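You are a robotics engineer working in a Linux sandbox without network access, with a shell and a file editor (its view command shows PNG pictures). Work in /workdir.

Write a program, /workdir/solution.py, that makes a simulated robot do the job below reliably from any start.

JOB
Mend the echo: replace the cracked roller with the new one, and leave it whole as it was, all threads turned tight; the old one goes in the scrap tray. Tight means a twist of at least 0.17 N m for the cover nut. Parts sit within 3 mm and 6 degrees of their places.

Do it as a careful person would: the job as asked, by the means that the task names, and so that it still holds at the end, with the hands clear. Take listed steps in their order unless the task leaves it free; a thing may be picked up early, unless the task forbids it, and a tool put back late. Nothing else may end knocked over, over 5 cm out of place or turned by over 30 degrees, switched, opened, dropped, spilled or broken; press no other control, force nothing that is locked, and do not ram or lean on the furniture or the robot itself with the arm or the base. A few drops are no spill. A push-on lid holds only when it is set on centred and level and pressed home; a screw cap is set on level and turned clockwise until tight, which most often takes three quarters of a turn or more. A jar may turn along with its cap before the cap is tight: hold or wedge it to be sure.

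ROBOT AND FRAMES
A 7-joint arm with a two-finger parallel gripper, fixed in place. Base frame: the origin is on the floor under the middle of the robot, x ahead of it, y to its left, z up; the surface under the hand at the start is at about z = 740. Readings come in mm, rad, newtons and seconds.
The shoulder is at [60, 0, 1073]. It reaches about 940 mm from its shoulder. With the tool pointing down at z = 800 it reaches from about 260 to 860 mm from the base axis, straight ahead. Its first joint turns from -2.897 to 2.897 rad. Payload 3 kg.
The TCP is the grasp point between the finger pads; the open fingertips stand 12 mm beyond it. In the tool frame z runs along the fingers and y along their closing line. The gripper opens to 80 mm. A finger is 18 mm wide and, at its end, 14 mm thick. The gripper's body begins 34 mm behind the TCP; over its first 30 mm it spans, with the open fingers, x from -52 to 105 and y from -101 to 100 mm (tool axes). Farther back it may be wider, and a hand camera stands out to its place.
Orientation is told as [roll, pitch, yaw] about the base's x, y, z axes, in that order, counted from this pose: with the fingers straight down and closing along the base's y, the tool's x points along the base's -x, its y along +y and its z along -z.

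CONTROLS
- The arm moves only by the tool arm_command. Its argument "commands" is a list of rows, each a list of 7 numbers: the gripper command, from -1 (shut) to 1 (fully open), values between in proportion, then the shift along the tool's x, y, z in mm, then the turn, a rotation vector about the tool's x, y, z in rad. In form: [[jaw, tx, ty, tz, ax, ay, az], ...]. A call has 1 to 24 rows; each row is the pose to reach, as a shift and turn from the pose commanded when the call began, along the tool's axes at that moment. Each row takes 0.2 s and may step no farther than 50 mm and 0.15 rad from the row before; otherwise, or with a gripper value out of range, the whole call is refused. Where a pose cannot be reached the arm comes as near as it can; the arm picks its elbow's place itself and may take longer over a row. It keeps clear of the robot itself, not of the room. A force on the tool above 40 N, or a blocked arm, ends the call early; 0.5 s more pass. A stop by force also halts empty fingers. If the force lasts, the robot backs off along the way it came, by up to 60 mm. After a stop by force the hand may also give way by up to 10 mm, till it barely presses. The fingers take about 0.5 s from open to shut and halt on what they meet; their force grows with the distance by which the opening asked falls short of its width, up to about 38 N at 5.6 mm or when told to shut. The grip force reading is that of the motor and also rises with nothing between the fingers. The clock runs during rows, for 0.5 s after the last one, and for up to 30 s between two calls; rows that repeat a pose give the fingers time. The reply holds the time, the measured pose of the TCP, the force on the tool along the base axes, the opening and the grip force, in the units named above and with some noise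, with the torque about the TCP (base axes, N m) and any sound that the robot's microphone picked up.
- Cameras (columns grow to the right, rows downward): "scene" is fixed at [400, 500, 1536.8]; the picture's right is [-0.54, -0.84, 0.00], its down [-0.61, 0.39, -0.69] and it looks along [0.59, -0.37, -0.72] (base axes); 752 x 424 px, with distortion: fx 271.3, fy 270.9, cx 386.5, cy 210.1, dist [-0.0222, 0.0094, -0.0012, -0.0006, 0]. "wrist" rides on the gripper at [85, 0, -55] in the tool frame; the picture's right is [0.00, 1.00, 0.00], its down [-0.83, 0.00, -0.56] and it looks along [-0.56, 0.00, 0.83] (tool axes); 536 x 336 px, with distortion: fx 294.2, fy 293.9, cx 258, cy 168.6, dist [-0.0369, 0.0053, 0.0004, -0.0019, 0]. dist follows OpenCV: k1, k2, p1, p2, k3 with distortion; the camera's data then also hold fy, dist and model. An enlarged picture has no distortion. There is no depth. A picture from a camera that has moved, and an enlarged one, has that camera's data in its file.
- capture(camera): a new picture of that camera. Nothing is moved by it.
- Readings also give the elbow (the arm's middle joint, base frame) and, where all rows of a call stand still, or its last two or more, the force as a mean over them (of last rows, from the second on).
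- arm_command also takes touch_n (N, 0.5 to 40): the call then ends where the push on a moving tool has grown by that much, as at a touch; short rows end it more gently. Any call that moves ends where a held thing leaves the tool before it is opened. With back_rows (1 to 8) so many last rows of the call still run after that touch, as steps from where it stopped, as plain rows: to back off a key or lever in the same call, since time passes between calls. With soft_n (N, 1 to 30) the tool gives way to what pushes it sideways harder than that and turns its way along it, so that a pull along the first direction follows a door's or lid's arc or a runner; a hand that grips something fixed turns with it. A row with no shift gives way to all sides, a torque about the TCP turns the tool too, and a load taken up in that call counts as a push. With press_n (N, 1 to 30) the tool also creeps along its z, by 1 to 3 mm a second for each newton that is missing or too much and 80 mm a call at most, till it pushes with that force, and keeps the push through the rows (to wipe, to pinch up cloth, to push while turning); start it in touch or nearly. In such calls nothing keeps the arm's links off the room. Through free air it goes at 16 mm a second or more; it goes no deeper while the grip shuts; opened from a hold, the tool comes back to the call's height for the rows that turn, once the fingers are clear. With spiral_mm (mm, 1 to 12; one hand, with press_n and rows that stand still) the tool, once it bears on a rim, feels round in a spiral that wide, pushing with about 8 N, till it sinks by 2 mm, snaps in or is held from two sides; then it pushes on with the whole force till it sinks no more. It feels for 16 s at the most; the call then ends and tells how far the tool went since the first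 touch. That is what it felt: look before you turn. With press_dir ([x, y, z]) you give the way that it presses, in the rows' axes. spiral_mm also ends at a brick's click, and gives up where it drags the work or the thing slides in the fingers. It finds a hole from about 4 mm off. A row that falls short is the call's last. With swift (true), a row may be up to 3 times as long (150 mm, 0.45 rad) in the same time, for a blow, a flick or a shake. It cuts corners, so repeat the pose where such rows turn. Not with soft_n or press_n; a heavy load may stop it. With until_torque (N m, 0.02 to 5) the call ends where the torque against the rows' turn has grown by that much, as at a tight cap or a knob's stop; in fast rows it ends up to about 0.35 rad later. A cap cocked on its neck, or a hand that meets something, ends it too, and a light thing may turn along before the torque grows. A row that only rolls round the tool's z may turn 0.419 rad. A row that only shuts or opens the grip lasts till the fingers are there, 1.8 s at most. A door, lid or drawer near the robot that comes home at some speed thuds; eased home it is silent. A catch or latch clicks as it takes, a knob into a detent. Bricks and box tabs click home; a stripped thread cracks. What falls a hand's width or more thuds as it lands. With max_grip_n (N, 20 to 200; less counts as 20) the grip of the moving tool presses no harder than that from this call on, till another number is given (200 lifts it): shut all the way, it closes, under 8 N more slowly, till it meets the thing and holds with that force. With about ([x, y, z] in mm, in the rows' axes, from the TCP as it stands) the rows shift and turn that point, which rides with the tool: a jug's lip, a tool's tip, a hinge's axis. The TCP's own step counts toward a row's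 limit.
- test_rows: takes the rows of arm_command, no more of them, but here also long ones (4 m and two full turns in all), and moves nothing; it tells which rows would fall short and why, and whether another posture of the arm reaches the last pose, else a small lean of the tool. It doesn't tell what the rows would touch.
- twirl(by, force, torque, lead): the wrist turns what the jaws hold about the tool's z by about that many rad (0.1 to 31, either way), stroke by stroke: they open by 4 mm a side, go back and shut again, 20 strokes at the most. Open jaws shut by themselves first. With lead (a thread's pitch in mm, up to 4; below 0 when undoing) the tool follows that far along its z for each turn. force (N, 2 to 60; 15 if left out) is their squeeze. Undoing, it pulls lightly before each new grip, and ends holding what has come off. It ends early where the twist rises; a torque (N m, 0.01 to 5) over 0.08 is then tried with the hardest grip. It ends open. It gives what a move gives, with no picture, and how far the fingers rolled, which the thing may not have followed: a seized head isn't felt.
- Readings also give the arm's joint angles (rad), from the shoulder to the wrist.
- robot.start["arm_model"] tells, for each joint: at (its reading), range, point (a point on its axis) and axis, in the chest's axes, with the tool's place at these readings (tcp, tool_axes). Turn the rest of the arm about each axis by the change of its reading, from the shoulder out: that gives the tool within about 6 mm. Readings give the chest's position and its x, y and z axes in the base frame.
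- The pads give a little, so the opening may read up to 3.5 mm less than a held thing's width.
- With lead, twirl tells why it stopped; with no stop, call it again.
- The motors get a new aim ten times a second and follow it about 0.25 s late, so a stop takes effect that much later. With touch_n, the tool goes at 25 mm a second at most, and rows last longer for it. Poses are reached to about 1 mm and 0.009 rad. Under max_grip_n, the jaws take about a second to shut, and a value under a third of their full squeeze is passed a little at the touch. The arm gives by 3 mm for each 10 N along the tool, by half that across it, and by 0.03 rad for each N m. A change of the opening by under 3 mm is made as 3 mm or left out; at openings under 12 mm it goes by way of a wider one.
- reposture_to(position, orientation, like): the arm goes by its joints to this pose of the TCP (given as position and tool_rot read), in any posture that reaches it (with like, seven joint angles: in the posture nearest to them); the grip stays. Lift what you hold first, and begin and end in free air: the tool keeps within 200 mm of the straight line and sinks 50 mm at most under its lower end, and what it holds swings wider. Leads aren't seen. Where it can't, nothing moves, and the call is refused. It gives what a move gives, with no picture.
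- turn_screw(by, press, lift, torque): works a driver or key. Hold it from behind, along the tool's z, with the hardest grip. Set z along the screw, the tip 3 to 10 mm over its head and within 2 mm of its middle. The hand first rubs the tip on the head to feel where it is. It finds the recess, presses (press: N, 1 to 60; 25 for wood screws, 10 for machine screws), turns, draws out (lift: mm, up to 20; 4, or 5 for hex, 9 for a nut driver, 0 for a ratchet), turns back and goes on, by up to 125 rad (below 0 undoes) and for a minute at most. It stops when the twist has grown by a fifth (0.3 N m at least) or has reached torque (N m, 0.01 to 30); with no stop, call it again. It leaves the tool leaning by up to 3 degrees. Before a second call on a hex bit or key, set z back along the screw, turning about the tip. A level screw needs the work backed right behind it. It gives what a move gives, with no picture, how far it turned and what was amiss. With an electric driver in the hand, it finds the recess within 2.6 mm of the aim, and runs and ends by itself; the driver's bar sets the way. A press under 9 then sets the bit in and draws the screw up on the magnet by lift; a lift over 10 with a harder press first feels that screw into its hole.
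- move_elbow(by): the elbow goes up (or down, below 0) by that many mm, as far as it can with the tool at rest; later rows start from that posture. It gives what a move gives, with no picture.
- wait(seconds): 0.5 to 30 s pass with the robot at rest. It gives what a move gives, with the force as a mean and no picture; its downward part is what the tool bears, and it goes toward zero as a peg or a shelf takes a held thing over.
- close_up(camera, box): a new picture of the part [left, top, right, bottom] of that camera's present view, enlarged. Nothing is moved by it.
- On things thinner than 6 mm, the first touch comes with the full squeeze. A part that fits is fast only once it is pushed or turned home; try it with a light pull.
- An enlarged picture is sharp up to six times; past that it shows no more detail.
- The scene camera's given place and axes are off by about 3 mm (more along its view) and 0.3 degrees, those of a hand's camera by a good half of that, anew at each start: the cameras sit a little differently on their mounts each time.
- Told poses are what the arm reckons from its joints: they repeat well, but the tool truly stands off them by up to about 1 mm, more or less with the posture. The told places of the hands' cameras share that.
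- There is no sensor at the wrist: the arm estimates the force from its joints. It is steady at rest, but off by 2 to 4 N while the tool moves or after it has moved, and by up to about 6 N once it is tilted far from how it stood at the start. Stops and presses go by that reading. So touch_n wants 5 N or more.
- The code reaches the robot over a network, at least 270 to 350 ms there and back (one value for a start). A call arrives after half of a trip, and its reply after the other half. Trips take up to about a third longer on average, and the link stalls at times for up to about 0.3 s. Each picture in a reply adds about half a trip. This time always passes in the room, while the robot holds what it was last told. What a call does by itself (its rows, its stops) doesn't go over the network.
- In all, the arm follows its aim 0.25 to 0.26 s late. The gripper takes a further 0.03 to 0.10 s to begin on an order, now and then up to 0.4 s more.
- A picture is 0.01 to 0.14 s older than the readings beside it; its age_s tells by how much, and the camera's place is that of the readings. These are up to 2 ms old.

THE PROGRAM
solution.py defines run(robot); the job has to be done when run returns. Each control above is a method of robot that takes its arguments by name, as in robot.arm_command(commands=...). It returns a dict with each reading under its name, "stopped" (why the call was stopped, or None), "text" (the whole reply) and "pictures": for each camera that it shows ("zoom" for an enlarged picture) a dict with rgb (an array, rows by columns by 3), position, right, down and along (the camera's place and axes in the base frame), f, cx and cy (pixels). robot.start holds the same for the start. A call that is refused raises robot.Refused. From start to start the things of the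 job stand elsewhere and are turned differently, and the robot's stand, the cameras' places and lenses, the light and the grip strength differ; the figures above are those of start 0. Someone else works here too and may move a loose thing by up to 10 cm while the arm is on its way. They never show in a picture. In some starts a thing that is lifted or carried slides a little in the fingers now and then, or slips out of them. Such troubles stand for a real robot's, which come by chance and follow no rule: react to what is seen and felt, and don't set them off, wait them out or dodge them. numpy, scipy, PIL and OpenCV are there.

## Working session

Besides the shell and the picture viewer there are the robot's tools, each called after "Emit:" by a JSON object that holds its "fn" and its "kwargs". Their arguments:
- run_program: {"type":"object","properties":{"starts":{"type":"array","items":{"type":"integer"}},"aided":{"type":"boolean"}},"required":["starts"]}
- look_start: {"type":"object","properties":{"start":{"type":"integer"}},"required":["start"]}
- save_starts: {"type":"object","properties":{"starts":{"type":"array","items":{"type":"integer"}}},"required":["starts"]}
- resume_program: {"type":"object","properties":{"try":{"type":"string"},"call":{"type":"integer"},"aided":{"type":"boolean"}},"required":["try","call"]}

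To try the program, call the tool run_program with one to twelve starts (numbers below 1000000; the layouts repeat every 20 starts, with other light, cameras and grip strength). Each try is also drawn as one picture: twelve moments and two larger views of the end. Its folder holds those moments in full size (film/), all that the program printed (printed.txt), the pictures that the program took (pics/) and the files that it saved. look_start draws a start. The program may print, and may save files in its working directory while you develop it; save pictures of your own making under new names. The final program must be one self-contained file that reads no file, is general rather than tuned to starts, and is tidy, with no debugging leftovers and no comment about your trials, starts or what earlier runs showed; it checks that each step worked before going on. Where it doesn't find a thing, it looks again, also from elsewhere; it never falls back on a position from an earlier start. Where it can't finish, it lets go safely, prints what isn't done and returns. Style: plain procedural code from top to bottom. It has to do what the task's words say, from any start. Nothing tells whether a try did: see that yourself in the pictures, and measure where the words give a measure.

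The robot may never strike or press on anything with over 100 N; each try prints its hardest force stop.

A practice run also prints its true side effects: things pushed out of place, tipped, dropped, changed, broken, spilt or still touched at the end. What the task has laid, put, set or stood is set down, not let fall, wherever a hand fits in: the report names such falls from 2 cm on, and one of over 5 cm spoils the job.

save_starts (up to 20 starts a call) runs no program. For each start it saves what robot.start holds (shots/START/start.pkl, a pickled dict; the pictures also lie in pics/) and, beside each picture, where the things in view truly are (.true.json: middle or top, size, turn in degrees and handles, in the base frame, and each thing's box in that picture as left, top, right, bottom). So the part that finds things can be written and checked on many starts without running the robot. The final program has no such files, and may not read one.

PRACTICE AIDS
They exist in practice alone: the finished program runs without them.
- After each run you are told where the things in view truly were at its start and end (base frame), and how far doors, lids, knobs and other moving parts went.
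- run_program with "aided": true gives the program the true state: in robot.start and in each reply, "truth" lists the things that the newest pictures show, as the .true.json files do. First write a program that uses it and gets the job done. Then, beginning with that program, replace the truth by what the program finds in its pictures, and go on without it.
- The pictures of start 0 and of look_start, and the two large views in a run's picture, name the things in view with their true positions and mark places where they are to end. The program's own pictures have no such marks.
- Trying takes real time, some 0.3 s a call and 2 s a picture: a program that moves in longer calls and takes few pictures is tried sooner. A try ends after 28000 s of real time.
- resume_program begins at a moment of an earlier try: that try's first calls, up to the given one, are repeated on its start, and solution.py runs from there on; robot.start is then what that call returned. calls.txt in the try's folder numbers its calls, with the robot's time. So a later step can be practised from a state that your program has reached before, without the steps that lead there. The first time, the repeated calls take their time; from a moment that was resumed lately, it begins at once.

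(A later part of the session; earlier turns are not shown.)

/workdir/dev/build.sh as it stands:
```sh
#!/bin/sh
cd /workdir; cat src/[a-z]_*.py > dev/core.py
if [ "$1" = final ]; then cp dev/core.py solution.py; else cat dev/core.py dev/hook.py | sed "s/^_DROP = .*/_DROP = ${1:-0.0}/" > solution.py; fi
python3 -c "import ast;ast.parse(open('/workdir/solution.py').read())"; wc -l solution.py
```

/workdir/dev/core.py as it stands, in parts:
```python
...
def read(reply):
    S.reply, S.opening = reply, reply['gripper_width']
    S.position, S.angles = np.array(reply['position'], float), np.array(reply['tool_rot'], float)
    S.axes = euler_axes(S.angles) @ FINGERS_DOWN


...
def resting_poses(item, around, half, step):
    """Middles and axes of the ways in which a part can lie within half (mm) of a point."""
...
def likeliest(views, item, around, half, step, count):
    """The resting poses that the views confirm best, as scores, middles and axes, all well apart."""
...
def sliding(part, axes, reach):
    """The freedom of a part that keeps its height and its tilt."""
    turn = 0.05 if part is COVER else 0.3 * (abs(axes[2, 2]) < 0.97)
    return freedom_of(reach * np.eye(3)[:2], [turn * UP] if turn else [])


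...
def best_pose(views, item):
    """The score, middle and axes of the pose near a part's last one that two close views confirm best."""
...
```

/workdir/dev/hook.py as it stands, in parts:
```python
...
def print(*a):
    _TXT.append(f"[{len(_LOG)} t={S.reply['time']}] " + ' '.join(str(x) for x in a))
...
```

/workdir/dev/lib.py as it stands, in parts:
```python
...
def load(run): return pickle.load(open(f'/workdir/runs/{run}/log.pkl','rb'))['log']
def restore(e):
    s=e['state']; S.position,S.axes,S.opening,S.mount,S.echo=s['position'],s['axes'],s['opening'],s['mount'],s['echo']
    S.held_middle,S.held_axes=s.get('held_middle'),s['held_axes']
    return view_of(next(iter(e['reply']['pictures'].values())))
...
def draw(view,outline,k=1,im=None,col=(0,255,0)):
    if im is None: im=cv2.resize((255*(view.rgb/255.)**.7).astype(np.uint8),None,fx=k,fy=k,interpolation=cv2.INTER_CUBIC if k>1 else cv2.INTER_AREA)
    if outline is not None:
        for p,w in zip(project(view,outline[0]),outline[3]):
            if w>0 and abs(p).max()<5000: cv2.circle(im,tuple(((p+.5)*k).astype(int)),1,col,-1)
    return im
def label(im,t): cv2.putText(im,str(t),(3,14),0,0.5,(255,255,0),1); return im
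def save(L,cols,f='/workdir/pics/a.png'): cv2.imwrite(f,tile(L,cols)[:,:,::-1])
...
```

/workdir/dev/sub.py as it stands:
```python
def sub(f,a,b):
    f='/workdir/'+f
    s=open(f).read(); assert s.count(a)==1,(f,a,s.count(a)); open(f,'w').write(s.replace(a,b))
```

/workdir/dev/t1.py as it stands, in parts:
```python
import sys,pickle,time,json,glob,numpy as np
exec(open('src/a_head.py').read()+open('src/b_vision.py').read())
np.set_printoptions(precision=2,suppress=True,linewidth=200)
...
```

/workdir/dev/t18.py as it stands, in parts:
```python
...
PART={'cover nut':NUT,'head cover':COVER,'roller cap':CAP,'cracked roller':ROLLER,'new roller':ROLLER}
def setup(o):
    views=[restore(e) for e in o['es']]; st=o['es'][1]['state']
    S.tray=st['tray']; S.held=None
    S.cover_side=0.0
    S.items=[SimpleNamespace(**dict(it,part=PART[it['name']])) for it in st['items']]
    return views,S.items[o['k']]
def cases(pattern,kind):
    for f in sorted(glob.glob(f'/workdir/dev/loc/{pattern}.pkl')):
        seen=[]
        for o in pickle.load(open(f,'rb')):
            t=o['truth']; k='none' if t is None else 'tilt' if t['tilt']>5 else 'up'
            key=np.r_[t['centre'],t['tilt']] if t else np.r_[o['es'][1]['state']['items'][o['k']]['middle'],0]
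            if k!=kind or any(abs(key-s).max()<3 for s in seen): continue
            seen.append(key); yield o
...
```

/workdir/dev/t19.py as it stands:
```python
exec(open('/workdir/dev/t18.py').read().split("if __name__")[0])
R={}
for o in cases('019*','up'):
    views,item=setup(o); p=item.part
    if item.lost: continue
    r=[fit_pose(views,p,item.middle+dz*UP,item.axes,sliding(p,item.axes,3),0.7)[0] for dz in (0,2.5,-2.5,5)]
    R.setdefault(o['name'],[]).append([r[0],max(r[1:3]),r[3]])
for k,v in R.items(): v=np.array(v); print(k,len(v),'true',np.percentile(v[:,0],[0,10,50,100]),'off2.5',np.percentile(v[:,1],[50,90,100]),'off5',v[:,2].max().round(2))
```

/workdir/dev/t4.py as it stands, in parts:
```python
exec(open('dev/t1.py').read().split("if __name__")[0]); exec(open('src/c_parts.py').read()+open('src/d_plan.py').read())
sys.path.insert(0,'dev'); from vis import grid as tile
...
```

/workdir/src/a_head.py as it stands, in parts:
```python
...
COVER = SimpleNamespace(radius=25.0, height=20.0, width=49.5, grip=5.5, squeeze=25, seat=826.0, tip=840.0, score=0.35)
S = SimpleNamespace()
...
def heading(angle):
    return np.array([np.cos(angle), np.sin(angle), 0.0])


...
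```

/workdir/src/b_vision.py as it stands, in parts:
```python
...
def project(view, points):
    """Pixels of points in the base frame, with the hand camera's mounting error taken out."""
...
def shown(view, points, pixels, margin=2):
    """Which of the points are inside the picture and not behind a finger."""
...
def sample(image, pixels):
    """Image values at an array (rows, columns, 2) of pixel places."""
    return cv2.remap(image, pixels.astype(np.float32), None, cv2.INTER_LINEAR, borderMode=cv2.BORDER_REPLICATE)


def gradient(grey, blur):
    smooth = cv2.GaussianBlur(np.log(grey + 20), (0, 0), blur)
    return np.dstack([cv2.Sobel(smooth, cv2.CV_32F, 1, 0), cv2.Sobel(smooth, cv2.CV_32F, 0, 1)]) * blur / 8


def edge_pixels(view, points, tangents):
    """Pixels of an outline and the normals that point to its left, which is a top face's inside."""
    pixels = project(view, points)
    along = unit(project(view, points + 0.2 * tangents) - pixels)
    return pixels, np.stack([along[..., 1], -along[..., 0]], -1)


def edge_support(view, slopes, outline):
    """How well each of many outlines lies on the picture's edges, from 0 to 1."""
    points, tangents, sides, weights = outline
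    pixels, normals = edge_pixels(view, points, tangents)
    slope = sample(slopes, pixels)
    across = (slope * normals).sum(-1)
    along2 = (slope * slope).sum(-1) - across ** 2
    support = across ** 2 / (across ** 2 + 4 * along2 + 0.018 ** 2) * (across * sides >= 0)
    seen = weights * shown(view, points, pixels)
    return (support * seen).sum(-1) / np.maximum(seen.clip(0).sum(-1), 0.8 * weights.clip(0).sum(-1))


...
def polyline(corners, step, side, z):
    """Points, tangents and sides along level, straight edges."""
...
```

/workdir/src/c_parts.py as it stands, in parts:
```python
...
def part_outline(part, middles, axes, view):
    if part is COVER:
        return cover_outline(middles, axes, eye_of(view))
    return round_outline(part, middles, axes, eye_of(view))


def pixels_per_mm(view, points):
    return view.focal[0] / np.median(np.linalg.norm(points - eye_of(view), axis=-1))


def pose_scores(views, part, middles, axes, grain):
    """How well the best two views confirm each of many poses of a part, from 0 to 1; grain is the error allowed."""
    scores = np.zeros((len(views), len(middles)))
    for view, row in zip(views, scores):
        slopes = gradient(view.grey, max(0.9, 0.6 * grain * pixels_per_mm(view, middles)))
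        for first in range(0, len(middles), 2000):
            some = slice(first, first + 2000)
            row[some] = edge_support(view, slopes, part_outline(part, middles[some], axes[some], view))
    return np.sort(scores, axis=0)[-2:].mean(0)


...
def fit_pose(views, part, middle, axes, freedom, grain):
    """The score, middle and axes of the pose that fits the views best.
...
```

```bash
cd /workdir; cat > dev/t20.py <<'EOF'
exec(open('/workdir/dev/t18.py').read().split("if __name__")[0])
# cache best poses for tilt / none cases
out=[]
for kind in sys.argv[2:]:
  for o in cases(sys.argv[1],kind):
    if o['name']=='head cover': continue
    views,item=setup(o); score,middle,axes=best_pose(views,item)
    out.append((kind,o,score,middle,axes))
pickle.dump(out,open(f'/workdir/dev/fit_{sys.argv[2]}.pkl','wb'))
EOF
python3 dev/t20.py '020*' tilt & python3 dev/t20.py '020_start48' none; wait; mv dev/fit_none.pkl dev/fit_none48.pkl
```

```text
(no output)
```

```bash
cd /workdir; python3 dev/t20.py '020_start42' none; cat > dev/t21.py <<'EOF'
exec(open('/workdir/dev/t18.py').read().split("if __name__")[0])
F=sorted(pickle.load(open('dev/fit_none48.pkl','rb'))+pickle.load(open('dev/fit_none.pkl','rb')),key=lambda f:-f[2])
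L=[]
for kind,o,score,middle,axes in F[:16]:
    views,item=setup(o)
    for v in views:
        im=np.pad(draw(v,part_outline(item.part,middle,axes,v)),((100,100),(100,100),(0,0))); p=project(v,middle).astype(int)
        L.append(label(im[p[1]:p[1]+200,p[0]:p[0]+200].copy(),f"{o['run'][9:]} {o['n']} {score:.2f}"))
save(L,8)
EOF
python3 dev/t21.py
```

```text
(no output)
```

View /workdir/pics/a.png

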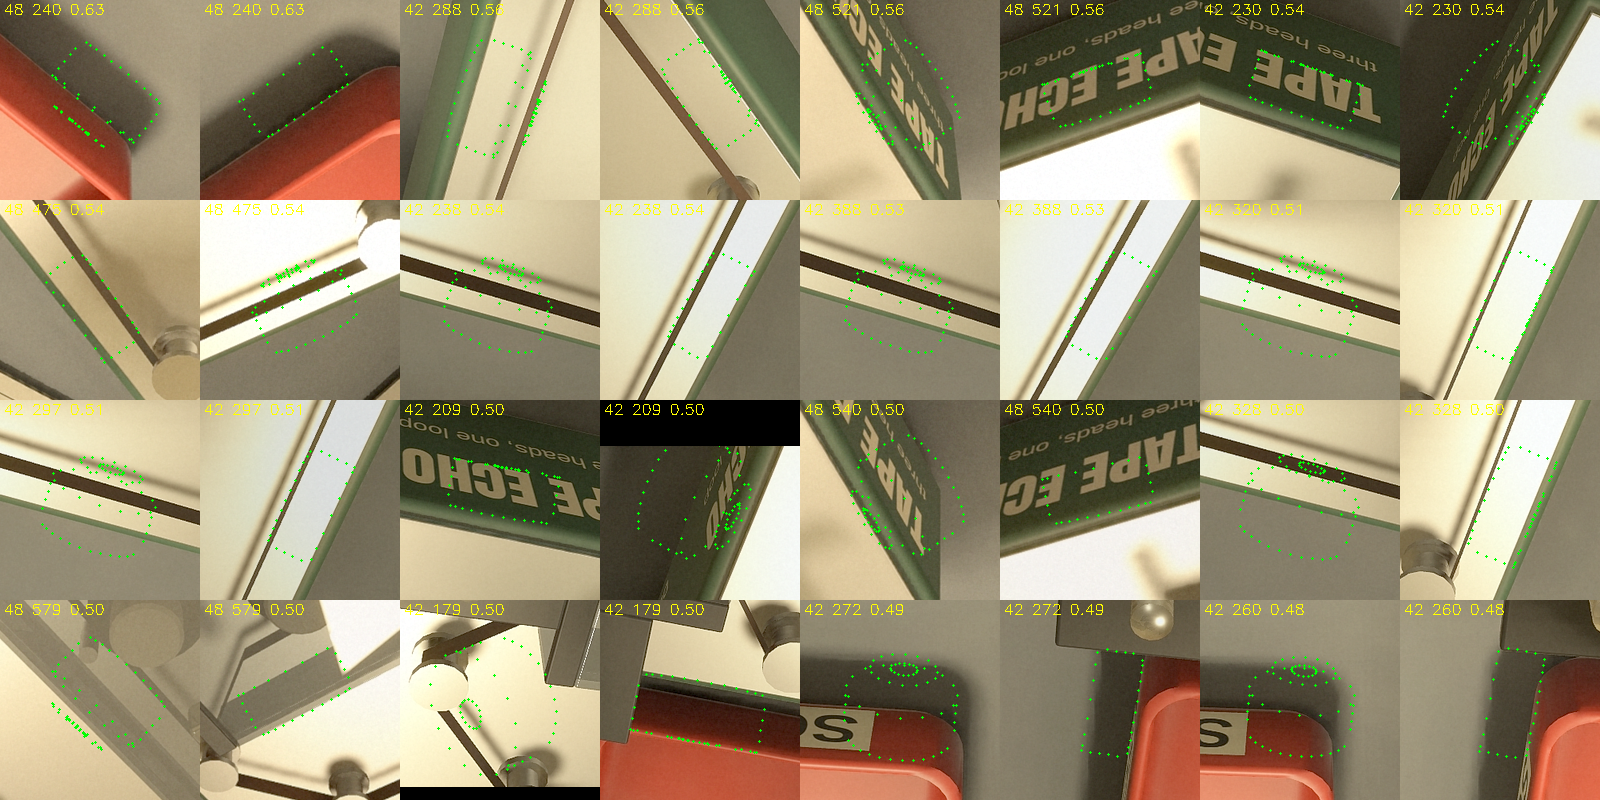

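```bash
cd /workdir; cat > dev/t22.py <<'EOF'
exec(open('/workdir/dev/t18.py').read().split("if __name__")[0])
def es2(view, slopes, outline, power):
    points, tangents, sides, weights = outline
    pixels, normals = edge_pixels(view, points, tangents)
    slope = sample(slopes, pixels)
    across = (slope * normals).sum(-1)
    along2 = (slope * slope).sum(-1) - across ** 2
    support = across ** 2 / (across ** 2 + 4 * along2 + 0.018 ** 2) * (across * sides >= 0)
    seen = weights * shown(view, points, pixels)
    D=np.array([heading(k*np.pi/6)[:2] for k in range(6)]).T
    w=(normals@D)**power
    return (((support*seen)[...,None]*w).sum(-2)/np.maximum((seen.clip(0)[...,None]*w).sum(-2),0.8*(weights.clip(0)[...,None]*w).sum(-2))).min(-1)
R={}
for f in ('none48','none','tilt'):
  for kind,o,score,middle,axes in pickle.load(open(f'dev/fit_{f}.pkl','rb')):
    views,item=setup(o); r=[score]
    for power in (2,4,8):
        s=[es2(v,gradient(v.grey,max(0.9,0.42*pixels_per_mm(v,middle))),part_outline(item.part,middle[None],axes[None],v),power)[0] for v in views]
        r+=[np.mean(s),np.min(s)]
    R.setdefault(kind,[]).append(r)
print(np.array(R['tilt'])); print(np.sort(np.array(R['none']),0)[-4:])
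EOF
python3 dev/t22.py
```

```text
[[0.6  0.61 0.46 0.6  0.44 0.58 0.4 ]
 [0.6  0.59 0.45 0.58 0.44 0.57 0.42]
 [0.84 0.8  0.77 0.78 0.76 0.75 0.75]
 [0.63 0.56 0.56 0.53 0.53 0.49 0.46]
 [0.27 0.22 0.16 0.19 0.14 0.16 0.11]
 [0.69 0.66 0.59 0.63 0.57 0.6  0.54]
 [0.44 0.38 0.38 0.38 0.37 0.33 0.31]
 [0.69 0.65 0.61 0.65 0.6  0.63 0.59]
 [0.64 0.68 0.6  0.66 0.59 0.65 0.58]
 [0.69 0.61 0.61 0.6  0.6  0.59 0.58]
 [0.68 0.63 0.63 0.63 0.62 0.6  0.6 ]
 [0.68 0.61 0.61 0.61 0.6  0.58 0.57]
 [0.69 0.65 0.63 0.64 0.64 0.62 0.62]
 [0.69 0.62 0.59 0.61 0.58 0.6  0.56]
 [0.65 0.57 0.53 0.57 0.53 0.55 0.5 ]
 [0.7  0.65 0.64 0.64 0.64 0.62 0.62]
 [0.66 0.61 0.58 0.61 0.58 0.59 0.56]
 [0.67 0.62 0.52 0.6  0.5  0.57 0.44]]
[[0.54 0.39 0.26 0.37 0.26 0.36 0.24]
 [0.56 0.44 0.27 0.42 0.26 0.41 0.25]
 [0.56 0.44 0.3  0.43 0.28 0.41 0.25]
 [0.63 0.46 0.32 0.44 0.31 0.42 0.31]]
```

```bash
cd /workdir; python3 - <<'EOF'
exec(open('dev/sub.py').read())
sub('src/b_vision.py','''    """How well each of many outlines lies on the picture's edges, from 0 to 1."""''','''    """How well each of many outlines lies on the picture's edges, from 0 to 1, for edges in four directions."""''')
sub('src/b_vision.py','''    return (support * seen).sum(-1) / np.maximum(seen.clip(0).sum(-1), 0.8 * weights.clip(0).sum(-1))''',
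'''    shares = (normals @ np.array([(1, 0.7, 0, -0.7), (0, 0.7, 1, 0.7)])) ** 2
    found, sought, whole = ((values[:, None] @ shares)[:, 0]
                            for values in (support * seen, seen.clip(0), weights.clip(0)))
    return found / np.maximum(sought, 0.8 * whole)''')
sub('src/c_parts.py','''    """How well the best two views confirm each of many poses of a part, from 0 to 1; grain is the error allowed."""
    scores = np.zeros((len(views), len(middles)))''','''    """How well the views confirm each of many poses of a part, from 0 to 1; grain is the error allowed.

    Of several views the best two count, each by its weakest direction, so that straight edges don't pass for a part.
    """
    scores = np.zeros((len(views), len(middles), 4))''')
sub('src/c_parts.py','''    return np.sort(scores, axis=0)[-2:].mean(0)''','''    if len(views) == 1:
        return scores[0].mean(-1)
    return np.sqrt(np.sort(scores.min(-1).clip(0), axis=0)[-2:].prod(0))''')
EOF
dev/build.sh
cat > dev/t23.py <<'EOF'
exec(open('/workdir/dev/t18.py').read().split("if __name__")[0])
# rank of the true place among the coarse candidates of each first search
for run in sys.argv[1:]:
    log=load(run); seen=[]
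    idx=[i for i,e in enumerate(log) if 'search' in e['stack'] and 'search' not in log[i-1]['stack']]
    for i0 in idx:
        es=[e for e in log[i0:i0+20] if 'state' in e and 'locate' not in e['stack']][:4]
        st=es[0]['state']; k=[k for k,it in enumerate(st['items']) if it['lost']][0]
        views=[restore(e) for e in es]; S.tray=st['tray']; S.held=None; S.cover_side=0
        S.items=[SimpleNamespace(**dict(it,part=PART[it['name']])) for it in st['items']]; item=S.items[k]
        T=[t for e in es for t in e['reply'].get('truth',[]) if t['name']==item.name and 'centre' in t and all(np.linalg.norm(o.middle-t['centre'])>6 for o in S.items if o is not item)]
        if not T: continue
        t=T[-1]; key=np.r_[t['centre'],t['tilt']]
        if any(abs(key-s).max()<6 for s in seen): continue
        seen.append(key); t0=time.time()
        g=likeliest(views,item,item.middle,120,4.0 if item.part is COVER else 3.0,5)
        d=[np.linalg.norm(x[1]-t['centre']) for x in g]
        print(run[9:],i0,item.name[-6:],t['tilt'],'rank',[i for i in range(5) if d[i]<14],np.array([x[0] for x in g]),round(min(d)),round(np.linalg.norm((item.middle-t['centre'])[:2])),f'{time.time()-t0:.0f}s',flush=True)
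EOF
python3 dev/t23.py 020_start48 019_start44 019_start51 > /tmp/a.txt & python3 dev/t23.py 020_start40 020_start41 020_start45 020_start50 020_start52; wait; cat /tmp/a.txt
```

```text
1406 solution.py
40 61 er nut 133 rank [0] [0.54 0.35 0.3  0.29 0.28] 1 26 29s
40 131 er nut 0 rank [0] [0.57 0.34 0.32 0.32 0.31] 1 17 29s
40 160 er nut 90 rank [1] [0.39 0.37 0.36 0.32 0.29] 10 17 29s
41 161 er cap 180 rank [0] [0.64 0.43 0.4  0.38 0.37] 1 12 29s
45 65 er nut 0 rank [0] [0.58 0.31 0.31 0.3  0.29] 1 6 29s
45 168  cover 0 rank [0] [0.77 0.29 0.27 0.27 0.26] 0 15 46s
45 315  cover 180 rank [] [0.31 0.25 0.24 0.22 0.21] 15 70 47s
50 231 roller 0 rank [0] [0.9  0.26 0.25 0.25 0.23] 1 1 19s
50 256 roller 0 rank [0] [0.82 0.29 0.27 0.26 0.26] 1 26 19s
50 325 er cap 0 rank [0] [0.65 0.5  0.47 0.45 0.35] 2 16 30s
50 351 er cap 0 rank [0] [0.61 0.53 0.42 0.37 0.36] 2 26 30s
52 61 er nut 0 rank [0] [0.54 0.33 0.29 0.29 0.29] 2 10 29s
52 164  cover 180 rank [2, 3] [0.36 0.31 0.31 0.29 0.29] 11 89 47s
52 199 er cap 86 rank [0] [0.46 0.4  0.38 0.33 0.33] 6 36 30s
48 65 er nut 0 rank [0] [0.65 0.31 0.3  0.3  0.29] 1 5 30s
48 94 er nut 0 rank [0] [0.7  0.3  0.3  0.29 0.29] 1 9 29s
48 197 er nut 90 rank [0] [0.45 0.32 0.32 0.31 0.3 ] 1 11 29s
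48 224 er nut 90 rank [0] [0.4  0.33 0.31 0.27 0.27] 1 17 29s
48 302 roller 0 rank [0] [0.62 0.3  0.29 0.29 0.28] 1 31 19s
48 350 roller 0 rank [0] [0.77 0.36 0.34 0.3  0.3 ] 1 16 19s
48 601 er nut 90 rank [0] [0.36 0.31 0.28 0.27 0.26] 2 22 29s
48 626 er nut 90 rank [0] [0.39 0.29 0.27 0.25 0.25] 1 26 30s
48 651 er nut 42 rank [0] [0.49 0.34 0.28 0.27 0.26] 7 27 29s
48 676 er nut 180 rank [0] [0.57 0.26 0.26 0.21 0.2 ] 2 46 29s
48 805 er nut 180 rank [0] [0.63 0.29 0.26 0.23 0.23] 2 1 29s
48 857 er nut 180 rank [0] [0.57 0.26 0.26 0.24 0.23] 2 5 29s
44 213 roller 0 rank [0] [0.6  0.32 0.29 0.26 0.26] 1 93 19s
51 65 er nut 0 rank [0] [0.69 0.39 0.33 0.3  0.29] 1 12 29s
51 234 roller 0 rank [0] [0.59 0.28 0.28 0.27 0.27] 1 72 19s
51 423 er nut 0 rank [0] [0.58 0.31 0.31 0.3  0.3 ] 1 1 30s
```

```bash
cd /workdir; sed -i 's/^    save(L,8)/    pass/' dev/t18.py; (python3 dev/t18.py '020*' tilt | cut -c1-90; python3 dev/t19.py) > /tmp/a.txt & python3 dev/t18.py '020*' none | awk '{print $1,$2,$4,$5,$6,$7,$9,$10,$11,$12}' | sort -k4 -r | head -8; wait; cat /tmp/a.txt
```

```text
Still running in the background as job /tmp/bash_jobs.1000/2997512853c1 (pid 5478).
```

```bash
cat /tmp/bash_jobs.1000/2997512853c1/stdout; cat /workdir/dev/t14.py
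```

```text
start52 179 0.20 [0.2] 34 | -35. 820.] 9.1s 
start40 84 nut 0.37 [0.43] 122 [ -4. 183. 758.]
start40 80 nut 0.37 [0.35] 85 [-102. -27. 844.] 10.9s
start42 260 nut 0.36 [0.26] 90 [174. -26. 752.] 11.0s
start42 197 nut 0.36 [0.26] 160 [ -46. -131. 758.]
start48 540 nut 0.35 [0.29] 121 [-87. -91. 808.] 10.9s
start48 575 nut 0.35 [0.28] 74 [ 64. -48. 845.]
start42 179 nut 0.35 [0.21] 90 [ 96. 1. 814.]
start40 76 er nut 0.56 [0.57] 133 | (133, array([-1., -0.,  0.])) 10.8s
start40 247 er nut 0.55 [0.55] 136 | (136, array([-1.,  0.,  1.])) 11.0s
start41 176 er cap 0.81 [0.72] 180 | (180, array([-0.,  0.,  0.])) 10.6s
start45 330  cover 0.22 [0.27] 3 | (180, array([-6.,  2., -5.])) 10.2s
start48 212 er nut 0.58 [0.6] 90 | (90, array([ 0.,  0., -0.])) 11.2s
start48 479 er nut 0.37 [0.4] 90 | (90, array([-0., -0., -2.])) 10.9s
start48 583 er nut 0.66 [0.52] 90 | (90, array([ 0., -0., -0.])) 11.3s
start48 601 er nut 0.41 [0.3] 116 | (90, array([ 3.,  1., -2.])) 11.3s
start48 640 er nut 0.67 [0.59] 90 | (90, array([ 0., -0., -0.])) 10.8s
start48 665 er nut 0.33 [0.24] 153 | (42, array([-9., -5., -8.])) 10.3s
start48 692 er nut 0.63 [0.58] 180 | (180, array([-0., -1.,  0.])) 9.9s
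start48 737 er nut 0.64 [0.54] 180 | (180, array([ 0., -1.,  0.])) 10.9s
start48 756 er nut 0.63 [0.5] 180 | (180, array([-1., -0.,  0.])) 10.4s
start48 775 er nut 0.65 [0.6] 180 | (180, array([ 0., -1.,  0.])) 10.0s
start48 794 er nut 0.63 [0.48] 180 | (180, array([ 0., -0.,  0.])) 10.2s
start48 872 er nut 0.58 [0.36] 180 | (180, array([-0., -0.,  0.])) 9.8s
start48 891 er nut 0.66 [0.59] 180 | (180, array([-0., -1.,  0.])) 10.2s
start48 910 er nut 0.62 [0.36] 180 | (180, array([ 0., -0.,  0.])) 10.8s
start52 183  cover 0.16 [0.16] 0 | (180, array([-5., -6.,  0.])) 8.6s
start52 214 er cap 0.63 [0.56] 90 | (86, array([0., 1., 0.])) 9.5s
cover nut 29 true [0.56 0.62 0.68 0.78] off2.5 [0.46 0.56 0.59] off5 0.26
head cover 14 true [0.38 0.46 0.61 0.73] off2.5 [0.55 0.66 0.67] off5 0.48
roller cap 14 true [0.67 0.68 0.73 0.81] off2.5 [0.57 0.61 0.63] off5 0.29
cracked roller 14 true [0.71 0.75 0.77 0.83] off2.5 [0.47 0.54 0.59] off5 0.27
new roller 13 true [0.89 0.91 0.92 0.94] off2.5 [0.73 0.8  0.84] off5 0.39
exec(open('/workdir/dev/lib.py').read())
L=[]
for run in sys.argv[1:]:
    log=load(run); P=pics(log,'find_echo'); views=[restore(e) for i,e in P][-7:]
    restore(pics(log)[len(P)][1]); S.held=None; S.cover_side=min((0.0, np.pi), key=lambda side: abs(wrist_turn(S.echo[2] + side, S.echo) - 0.6))
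    t0=time.time(); m=map_room(views[:4])
    nuts = [new_item('cover nut', NUT, stud, spot) for stud, spot in zip(STUDS, NUT_SPOTS)]
    cover = new_item('head cover', COVER, COVER_MIDDLE); cap = new_item('roller cap', CAP, SPINDLE, CAP_SPOT)
    old = new_item('cracked roller', ROLLER, SPINDLE, worn=True); new = new_item('new roller', ROLLER, SPINDLE); new.middle=m
    S.items=[*nuts,cover,cap,old,new]; map_strangers()
    for it,sp in zip((*nuts,cap),(*NUT_SPOTS,CAP_SPOT)):
        if it is not cap: it.middle=on_echo(sp,809.5)
    tcp,yaw,pitch,w=choose_grasp(cover); S.position,S.axes,S.opening=tcp,tool_axes(yaw),49.5; S.angles=np.array([0,0,yaw]); note_hold(cover,w); align_held()
    c,tcp,yaw,pitch=table_place(); S.position,S.axes=tcp,tool_axes(yaw,pitch); note_release()
    choose_grasp(cap); cap.middle=on_echo(CAP_SPOT,808); tcp,yaw,pitch,w=choose_grasp(old); print('   rel facing',wrap(yaw-S.echo[2]-np.pi/2))
    S.position,S.axes,S.opening=tcp,tool_axes(yaw),30.4; S.angles=np.array([0,0,yaw]); note_hold(old,w); align_held(); tray_place(); S.held=None; S.cover_side=min((0.0, np.pi), key=lambda side: abs(wrist_turn(S.echo[2] + side, S.echo) - 0.6))
    for it in (new,cap,cover,*nuts): choose_grasp(it)
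    tcp,yaw,pitch,w=choose_grasp(new); S.position,S.axes,S.opening=tcp,tool_axes(yaw,pitch),30.4; S.angles=np.array([0,0,yaw]); note_hold(new,w); table_place(); S.held=None
    print(time.time()-t0)
    g=np.maximum(height_map(),S.strangers); c=map_cells(g,at_height(S.echo,0))
    im=cv2.applyColorMap(np.uint8(np.clip((g-740)*1.45,0,255)),cv2.COLORMAP_TURBO)[...,::-1]
    im=np.pad(im,((200,200),(200,200),(0,0)))[c[0]:c[0]+400,c[1]:c[1]+400][::-1].copy()
    L.append(label(im,run))
save(L,4)
```

```bash
cd /workdir; cat > dev/t24.py <<'EOF'
exec(open('/workdir/dev/t18.py').read().split("if __name__")[0])
R=[]
for o in cases('0*','up'):
    if o['name']!='head cover': continue
    views,item=setup(o); p=item.part
    s,m,a=fit_pose(views,p,item.middle,item.axes,sliding(p,item.axes,3),0.7)
    e=[edge_support(v,gradient(v.grey,0.9),part_outline(p,m[None],a[None],v))[0] for v in views]
    R.append((s,o['run'],o['n'],np.array(e).ravel(),[draw(v,part_outline(p,m,a,v)) for v in views],(m-o['truth']['centre']).round()))
R.sort(key=lambda r:r[0])
for r in R[:8]: print(round(r[0],2),*r[1:4],r[5])
save([im for r in R[:3] for im in r[4]],2)
EOF
python3 dev/t24.py
cat > dev/t25.py <<'EOF'
exec(open('/workdir/dev/t18.py').read().split("if __name__")[0])
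for o in cases('020*','tilt'):
    t=o['truth']
    if o['name']=='head cover' or t['tilt']==180: continue
    views,item=setup(o)
    middles, axes = resting_poses(item, item.middle, 16, 2.0)
    tilt=np.degrees(np.arccos(axes[:,2,2]))
    good=(np.linalg.norm(middles-t['centre'],axis=-1)<3.5)&(abs(tilt-t['tilt'])<20)
    out=[]
    for g in (1.2,2,3):
        sc=pose_scores(views,item.part,middles,axes,g); out.append(f'{sc[good].max() if good.any() else -1:.2f}/{sc[~good].max():.2f}')
    print(o['run'][9:],o['n'],t['tilt'],(item.middle-t['centre']).round(),out)
EOF
python3 dev/t25.py
```

```text
0.38 019_start46 141 [0.41 0.37 0.46 0.49 0.41 0.5  0.48 0.38] [-1.  0.  0.]
0.38 020_start41 145 [0.43 0.31 0.46 0.53 0.53 0.67 0.61 0.43] [ 0. -0. -0.]
0.43 020_start45 199 [0.43 0.38 0.43 0.45 0.48 0.58 0.63 0.57] [-1. -1.  0.]
0.44 020_start48 261 [0.38 0.49 0.57 0.51 0.63 0.61 0.5  0.53] [ 0. -0.  0.]
0.45 019_start50 146 [0.34 0.54 0.58 0.45 0.59 0.64 0.69 0.61] [-0. -0. -0.]
0.49 020_start50 145 [0.49 0.55 0.46 0.33 0.68 0.71 0.69 0.67] [0. 1. 0.]
0.5 019_start23 150 [0.48 0.58 0.74 0.58 0.51 0.65 0.67 0.58] [-0.  0. -0.]
0.53 019_start51 171 [0.4  0.52 0.52 0.41 0.7  0.71 0.68 0.67] [-1.  0.  0.]
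40 76 133 [-7. -2. -0.] ['0.46/0.38', '0.56/0.43', '0.55/0.53']
40 247 136 [-1.  1.  1.] ['0.46/0.37', '0.54/0.39', '0.54/0.44']
48 212 90 [ 1.  1. -0.] ['0.34/0.37', '0.35/0.39', '0.34/0.41']
48 479 90 [3. 2. 2.] ['0.26/0.31', '0.26/0.35', '0.28/0.39']
48 583 90 [ 2.  0. -0.] ['0.45/0.36', '0.38/0.38', '0.35/0.37']
48 601 90 [19. 10. -0.] ['0.25/0.26', '0.26/0.31', '0.26/0.35']
48 640 90 [-0.  1. -0.] ['0.54/0.33', '0.40/0.37', '0.36/0.38']
48 665 42 [ 4. -6. -2.] ['-1.00/0.33', '-1.00/0.42', '-1.00/0.43']
52 214 86 [-0. -1.  0.] ['0.39/0.36', '0.45/0.44', '0.44/0.47']
```

View /workdir/pics/a.png

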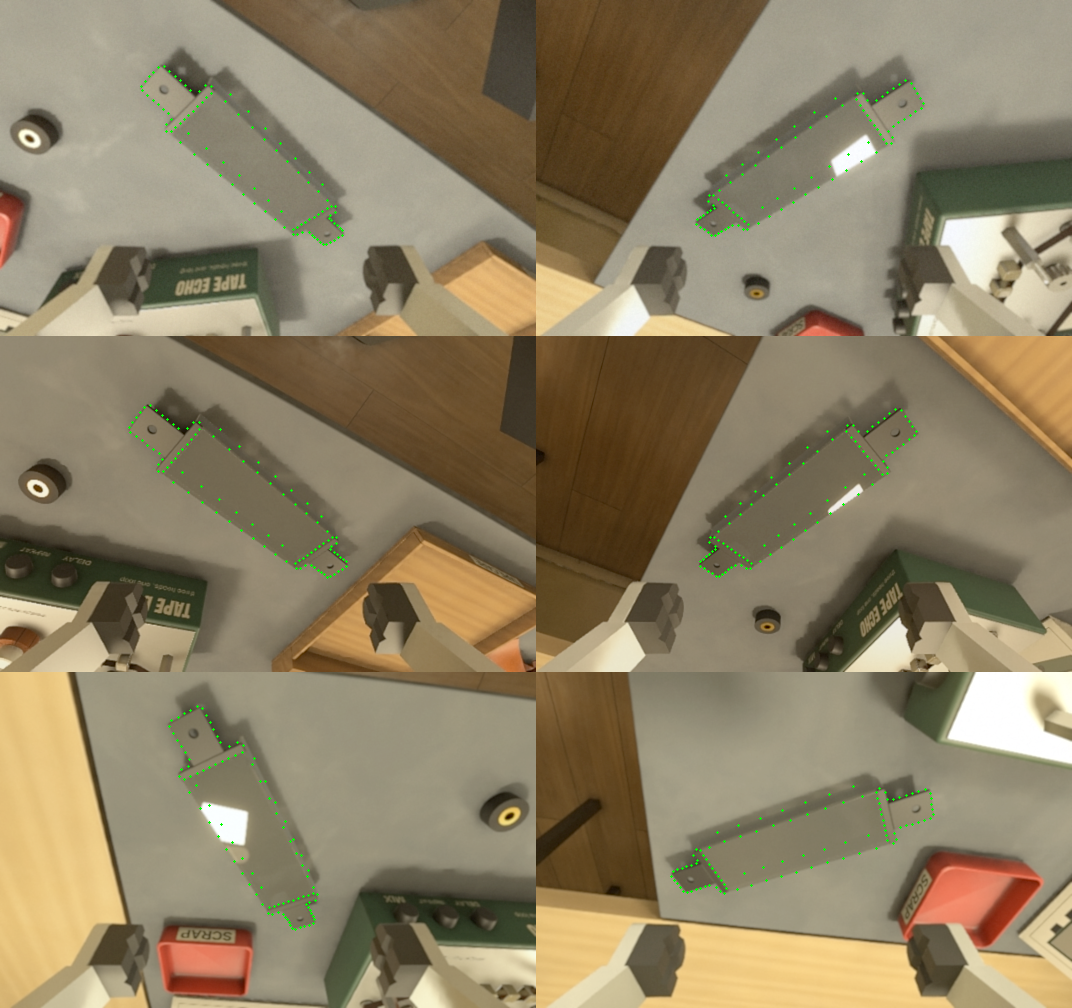

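```bash
cd /workdir; cat > dev/t26.py <<'EOF'
exec(open('/workdir/dev/t18.py').read().split("if __name__")[0])
E0=COVER_EDGES; co0=cover_outline
def variant(free,holes):
    global COVER_EDGES,cover_outline
    p,t,s=E0
    if holes:
        a=np.linspace(0,2*np.pi,9); P=[polyline(np.c_[x+holes*np.cos(a),holes*np.sin(a)],5,0,10.0) for x in (-98,98)]
        p,t,s=[np.concatenate([u,P[0][k],P[1][k]]) for k,u in enumerate(E0)]
    COVER_EDGES=p,t,s
    def co(m,a,e):
        r=co0(m,a,e); return r[0],r[1],r[2]*(not free),r[3]
    cover_outline=co
R={}
for o in cases('0*','up'):
    if o['name']!='head cover': continue
    views,item=setup(o); p=item.part
    if item.lost: continue
    for v in [(0,0),(1,0),(0,3.2),(1,3.2),(1,2.8)]:
        variant(*v)
        s=fit_pose(views,p,item.middle,item.axes,sliding(p,item.axes,2),0.7)[0]
        f=max(fit_pose(views,p,item.middle+item.axes@d,item.axes,sliding(p,item.axes,3),0.7)[0] for d in ((0,40,0),(30,-20,0)))
        R.setdefault(v,[]).append((s,f))
for v,r in R.items(): r=np.array(r); print(v,np.sort(r[:,0])[[0,1,2,5,len(r)//2]],np.sort(r[:,1])[[len(r)//2,-2,-1]])
EOF
timeout 570 python3 dev/t26.py
```

```text
(0, 0) [0.38 0.38 0.43 0.49 0.6 ] [0.15 0.19 0.2 ]
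(1, 0) [0.6  0.61 0.61 0.62 0.65] [0.2  0.24 0.25]
(0, 3.2) [0.39 0.41 0.44 0.5  0.55] [0.15 0.18 0.21]
(1, 3.2) [0.58 0.59 0.6  0.61 0.63] [0.2  0.23 0.24]
(1, 2.8) [0.58 0.59 0.59 0.61 0.62] [0.2  0.23 0.24]
```

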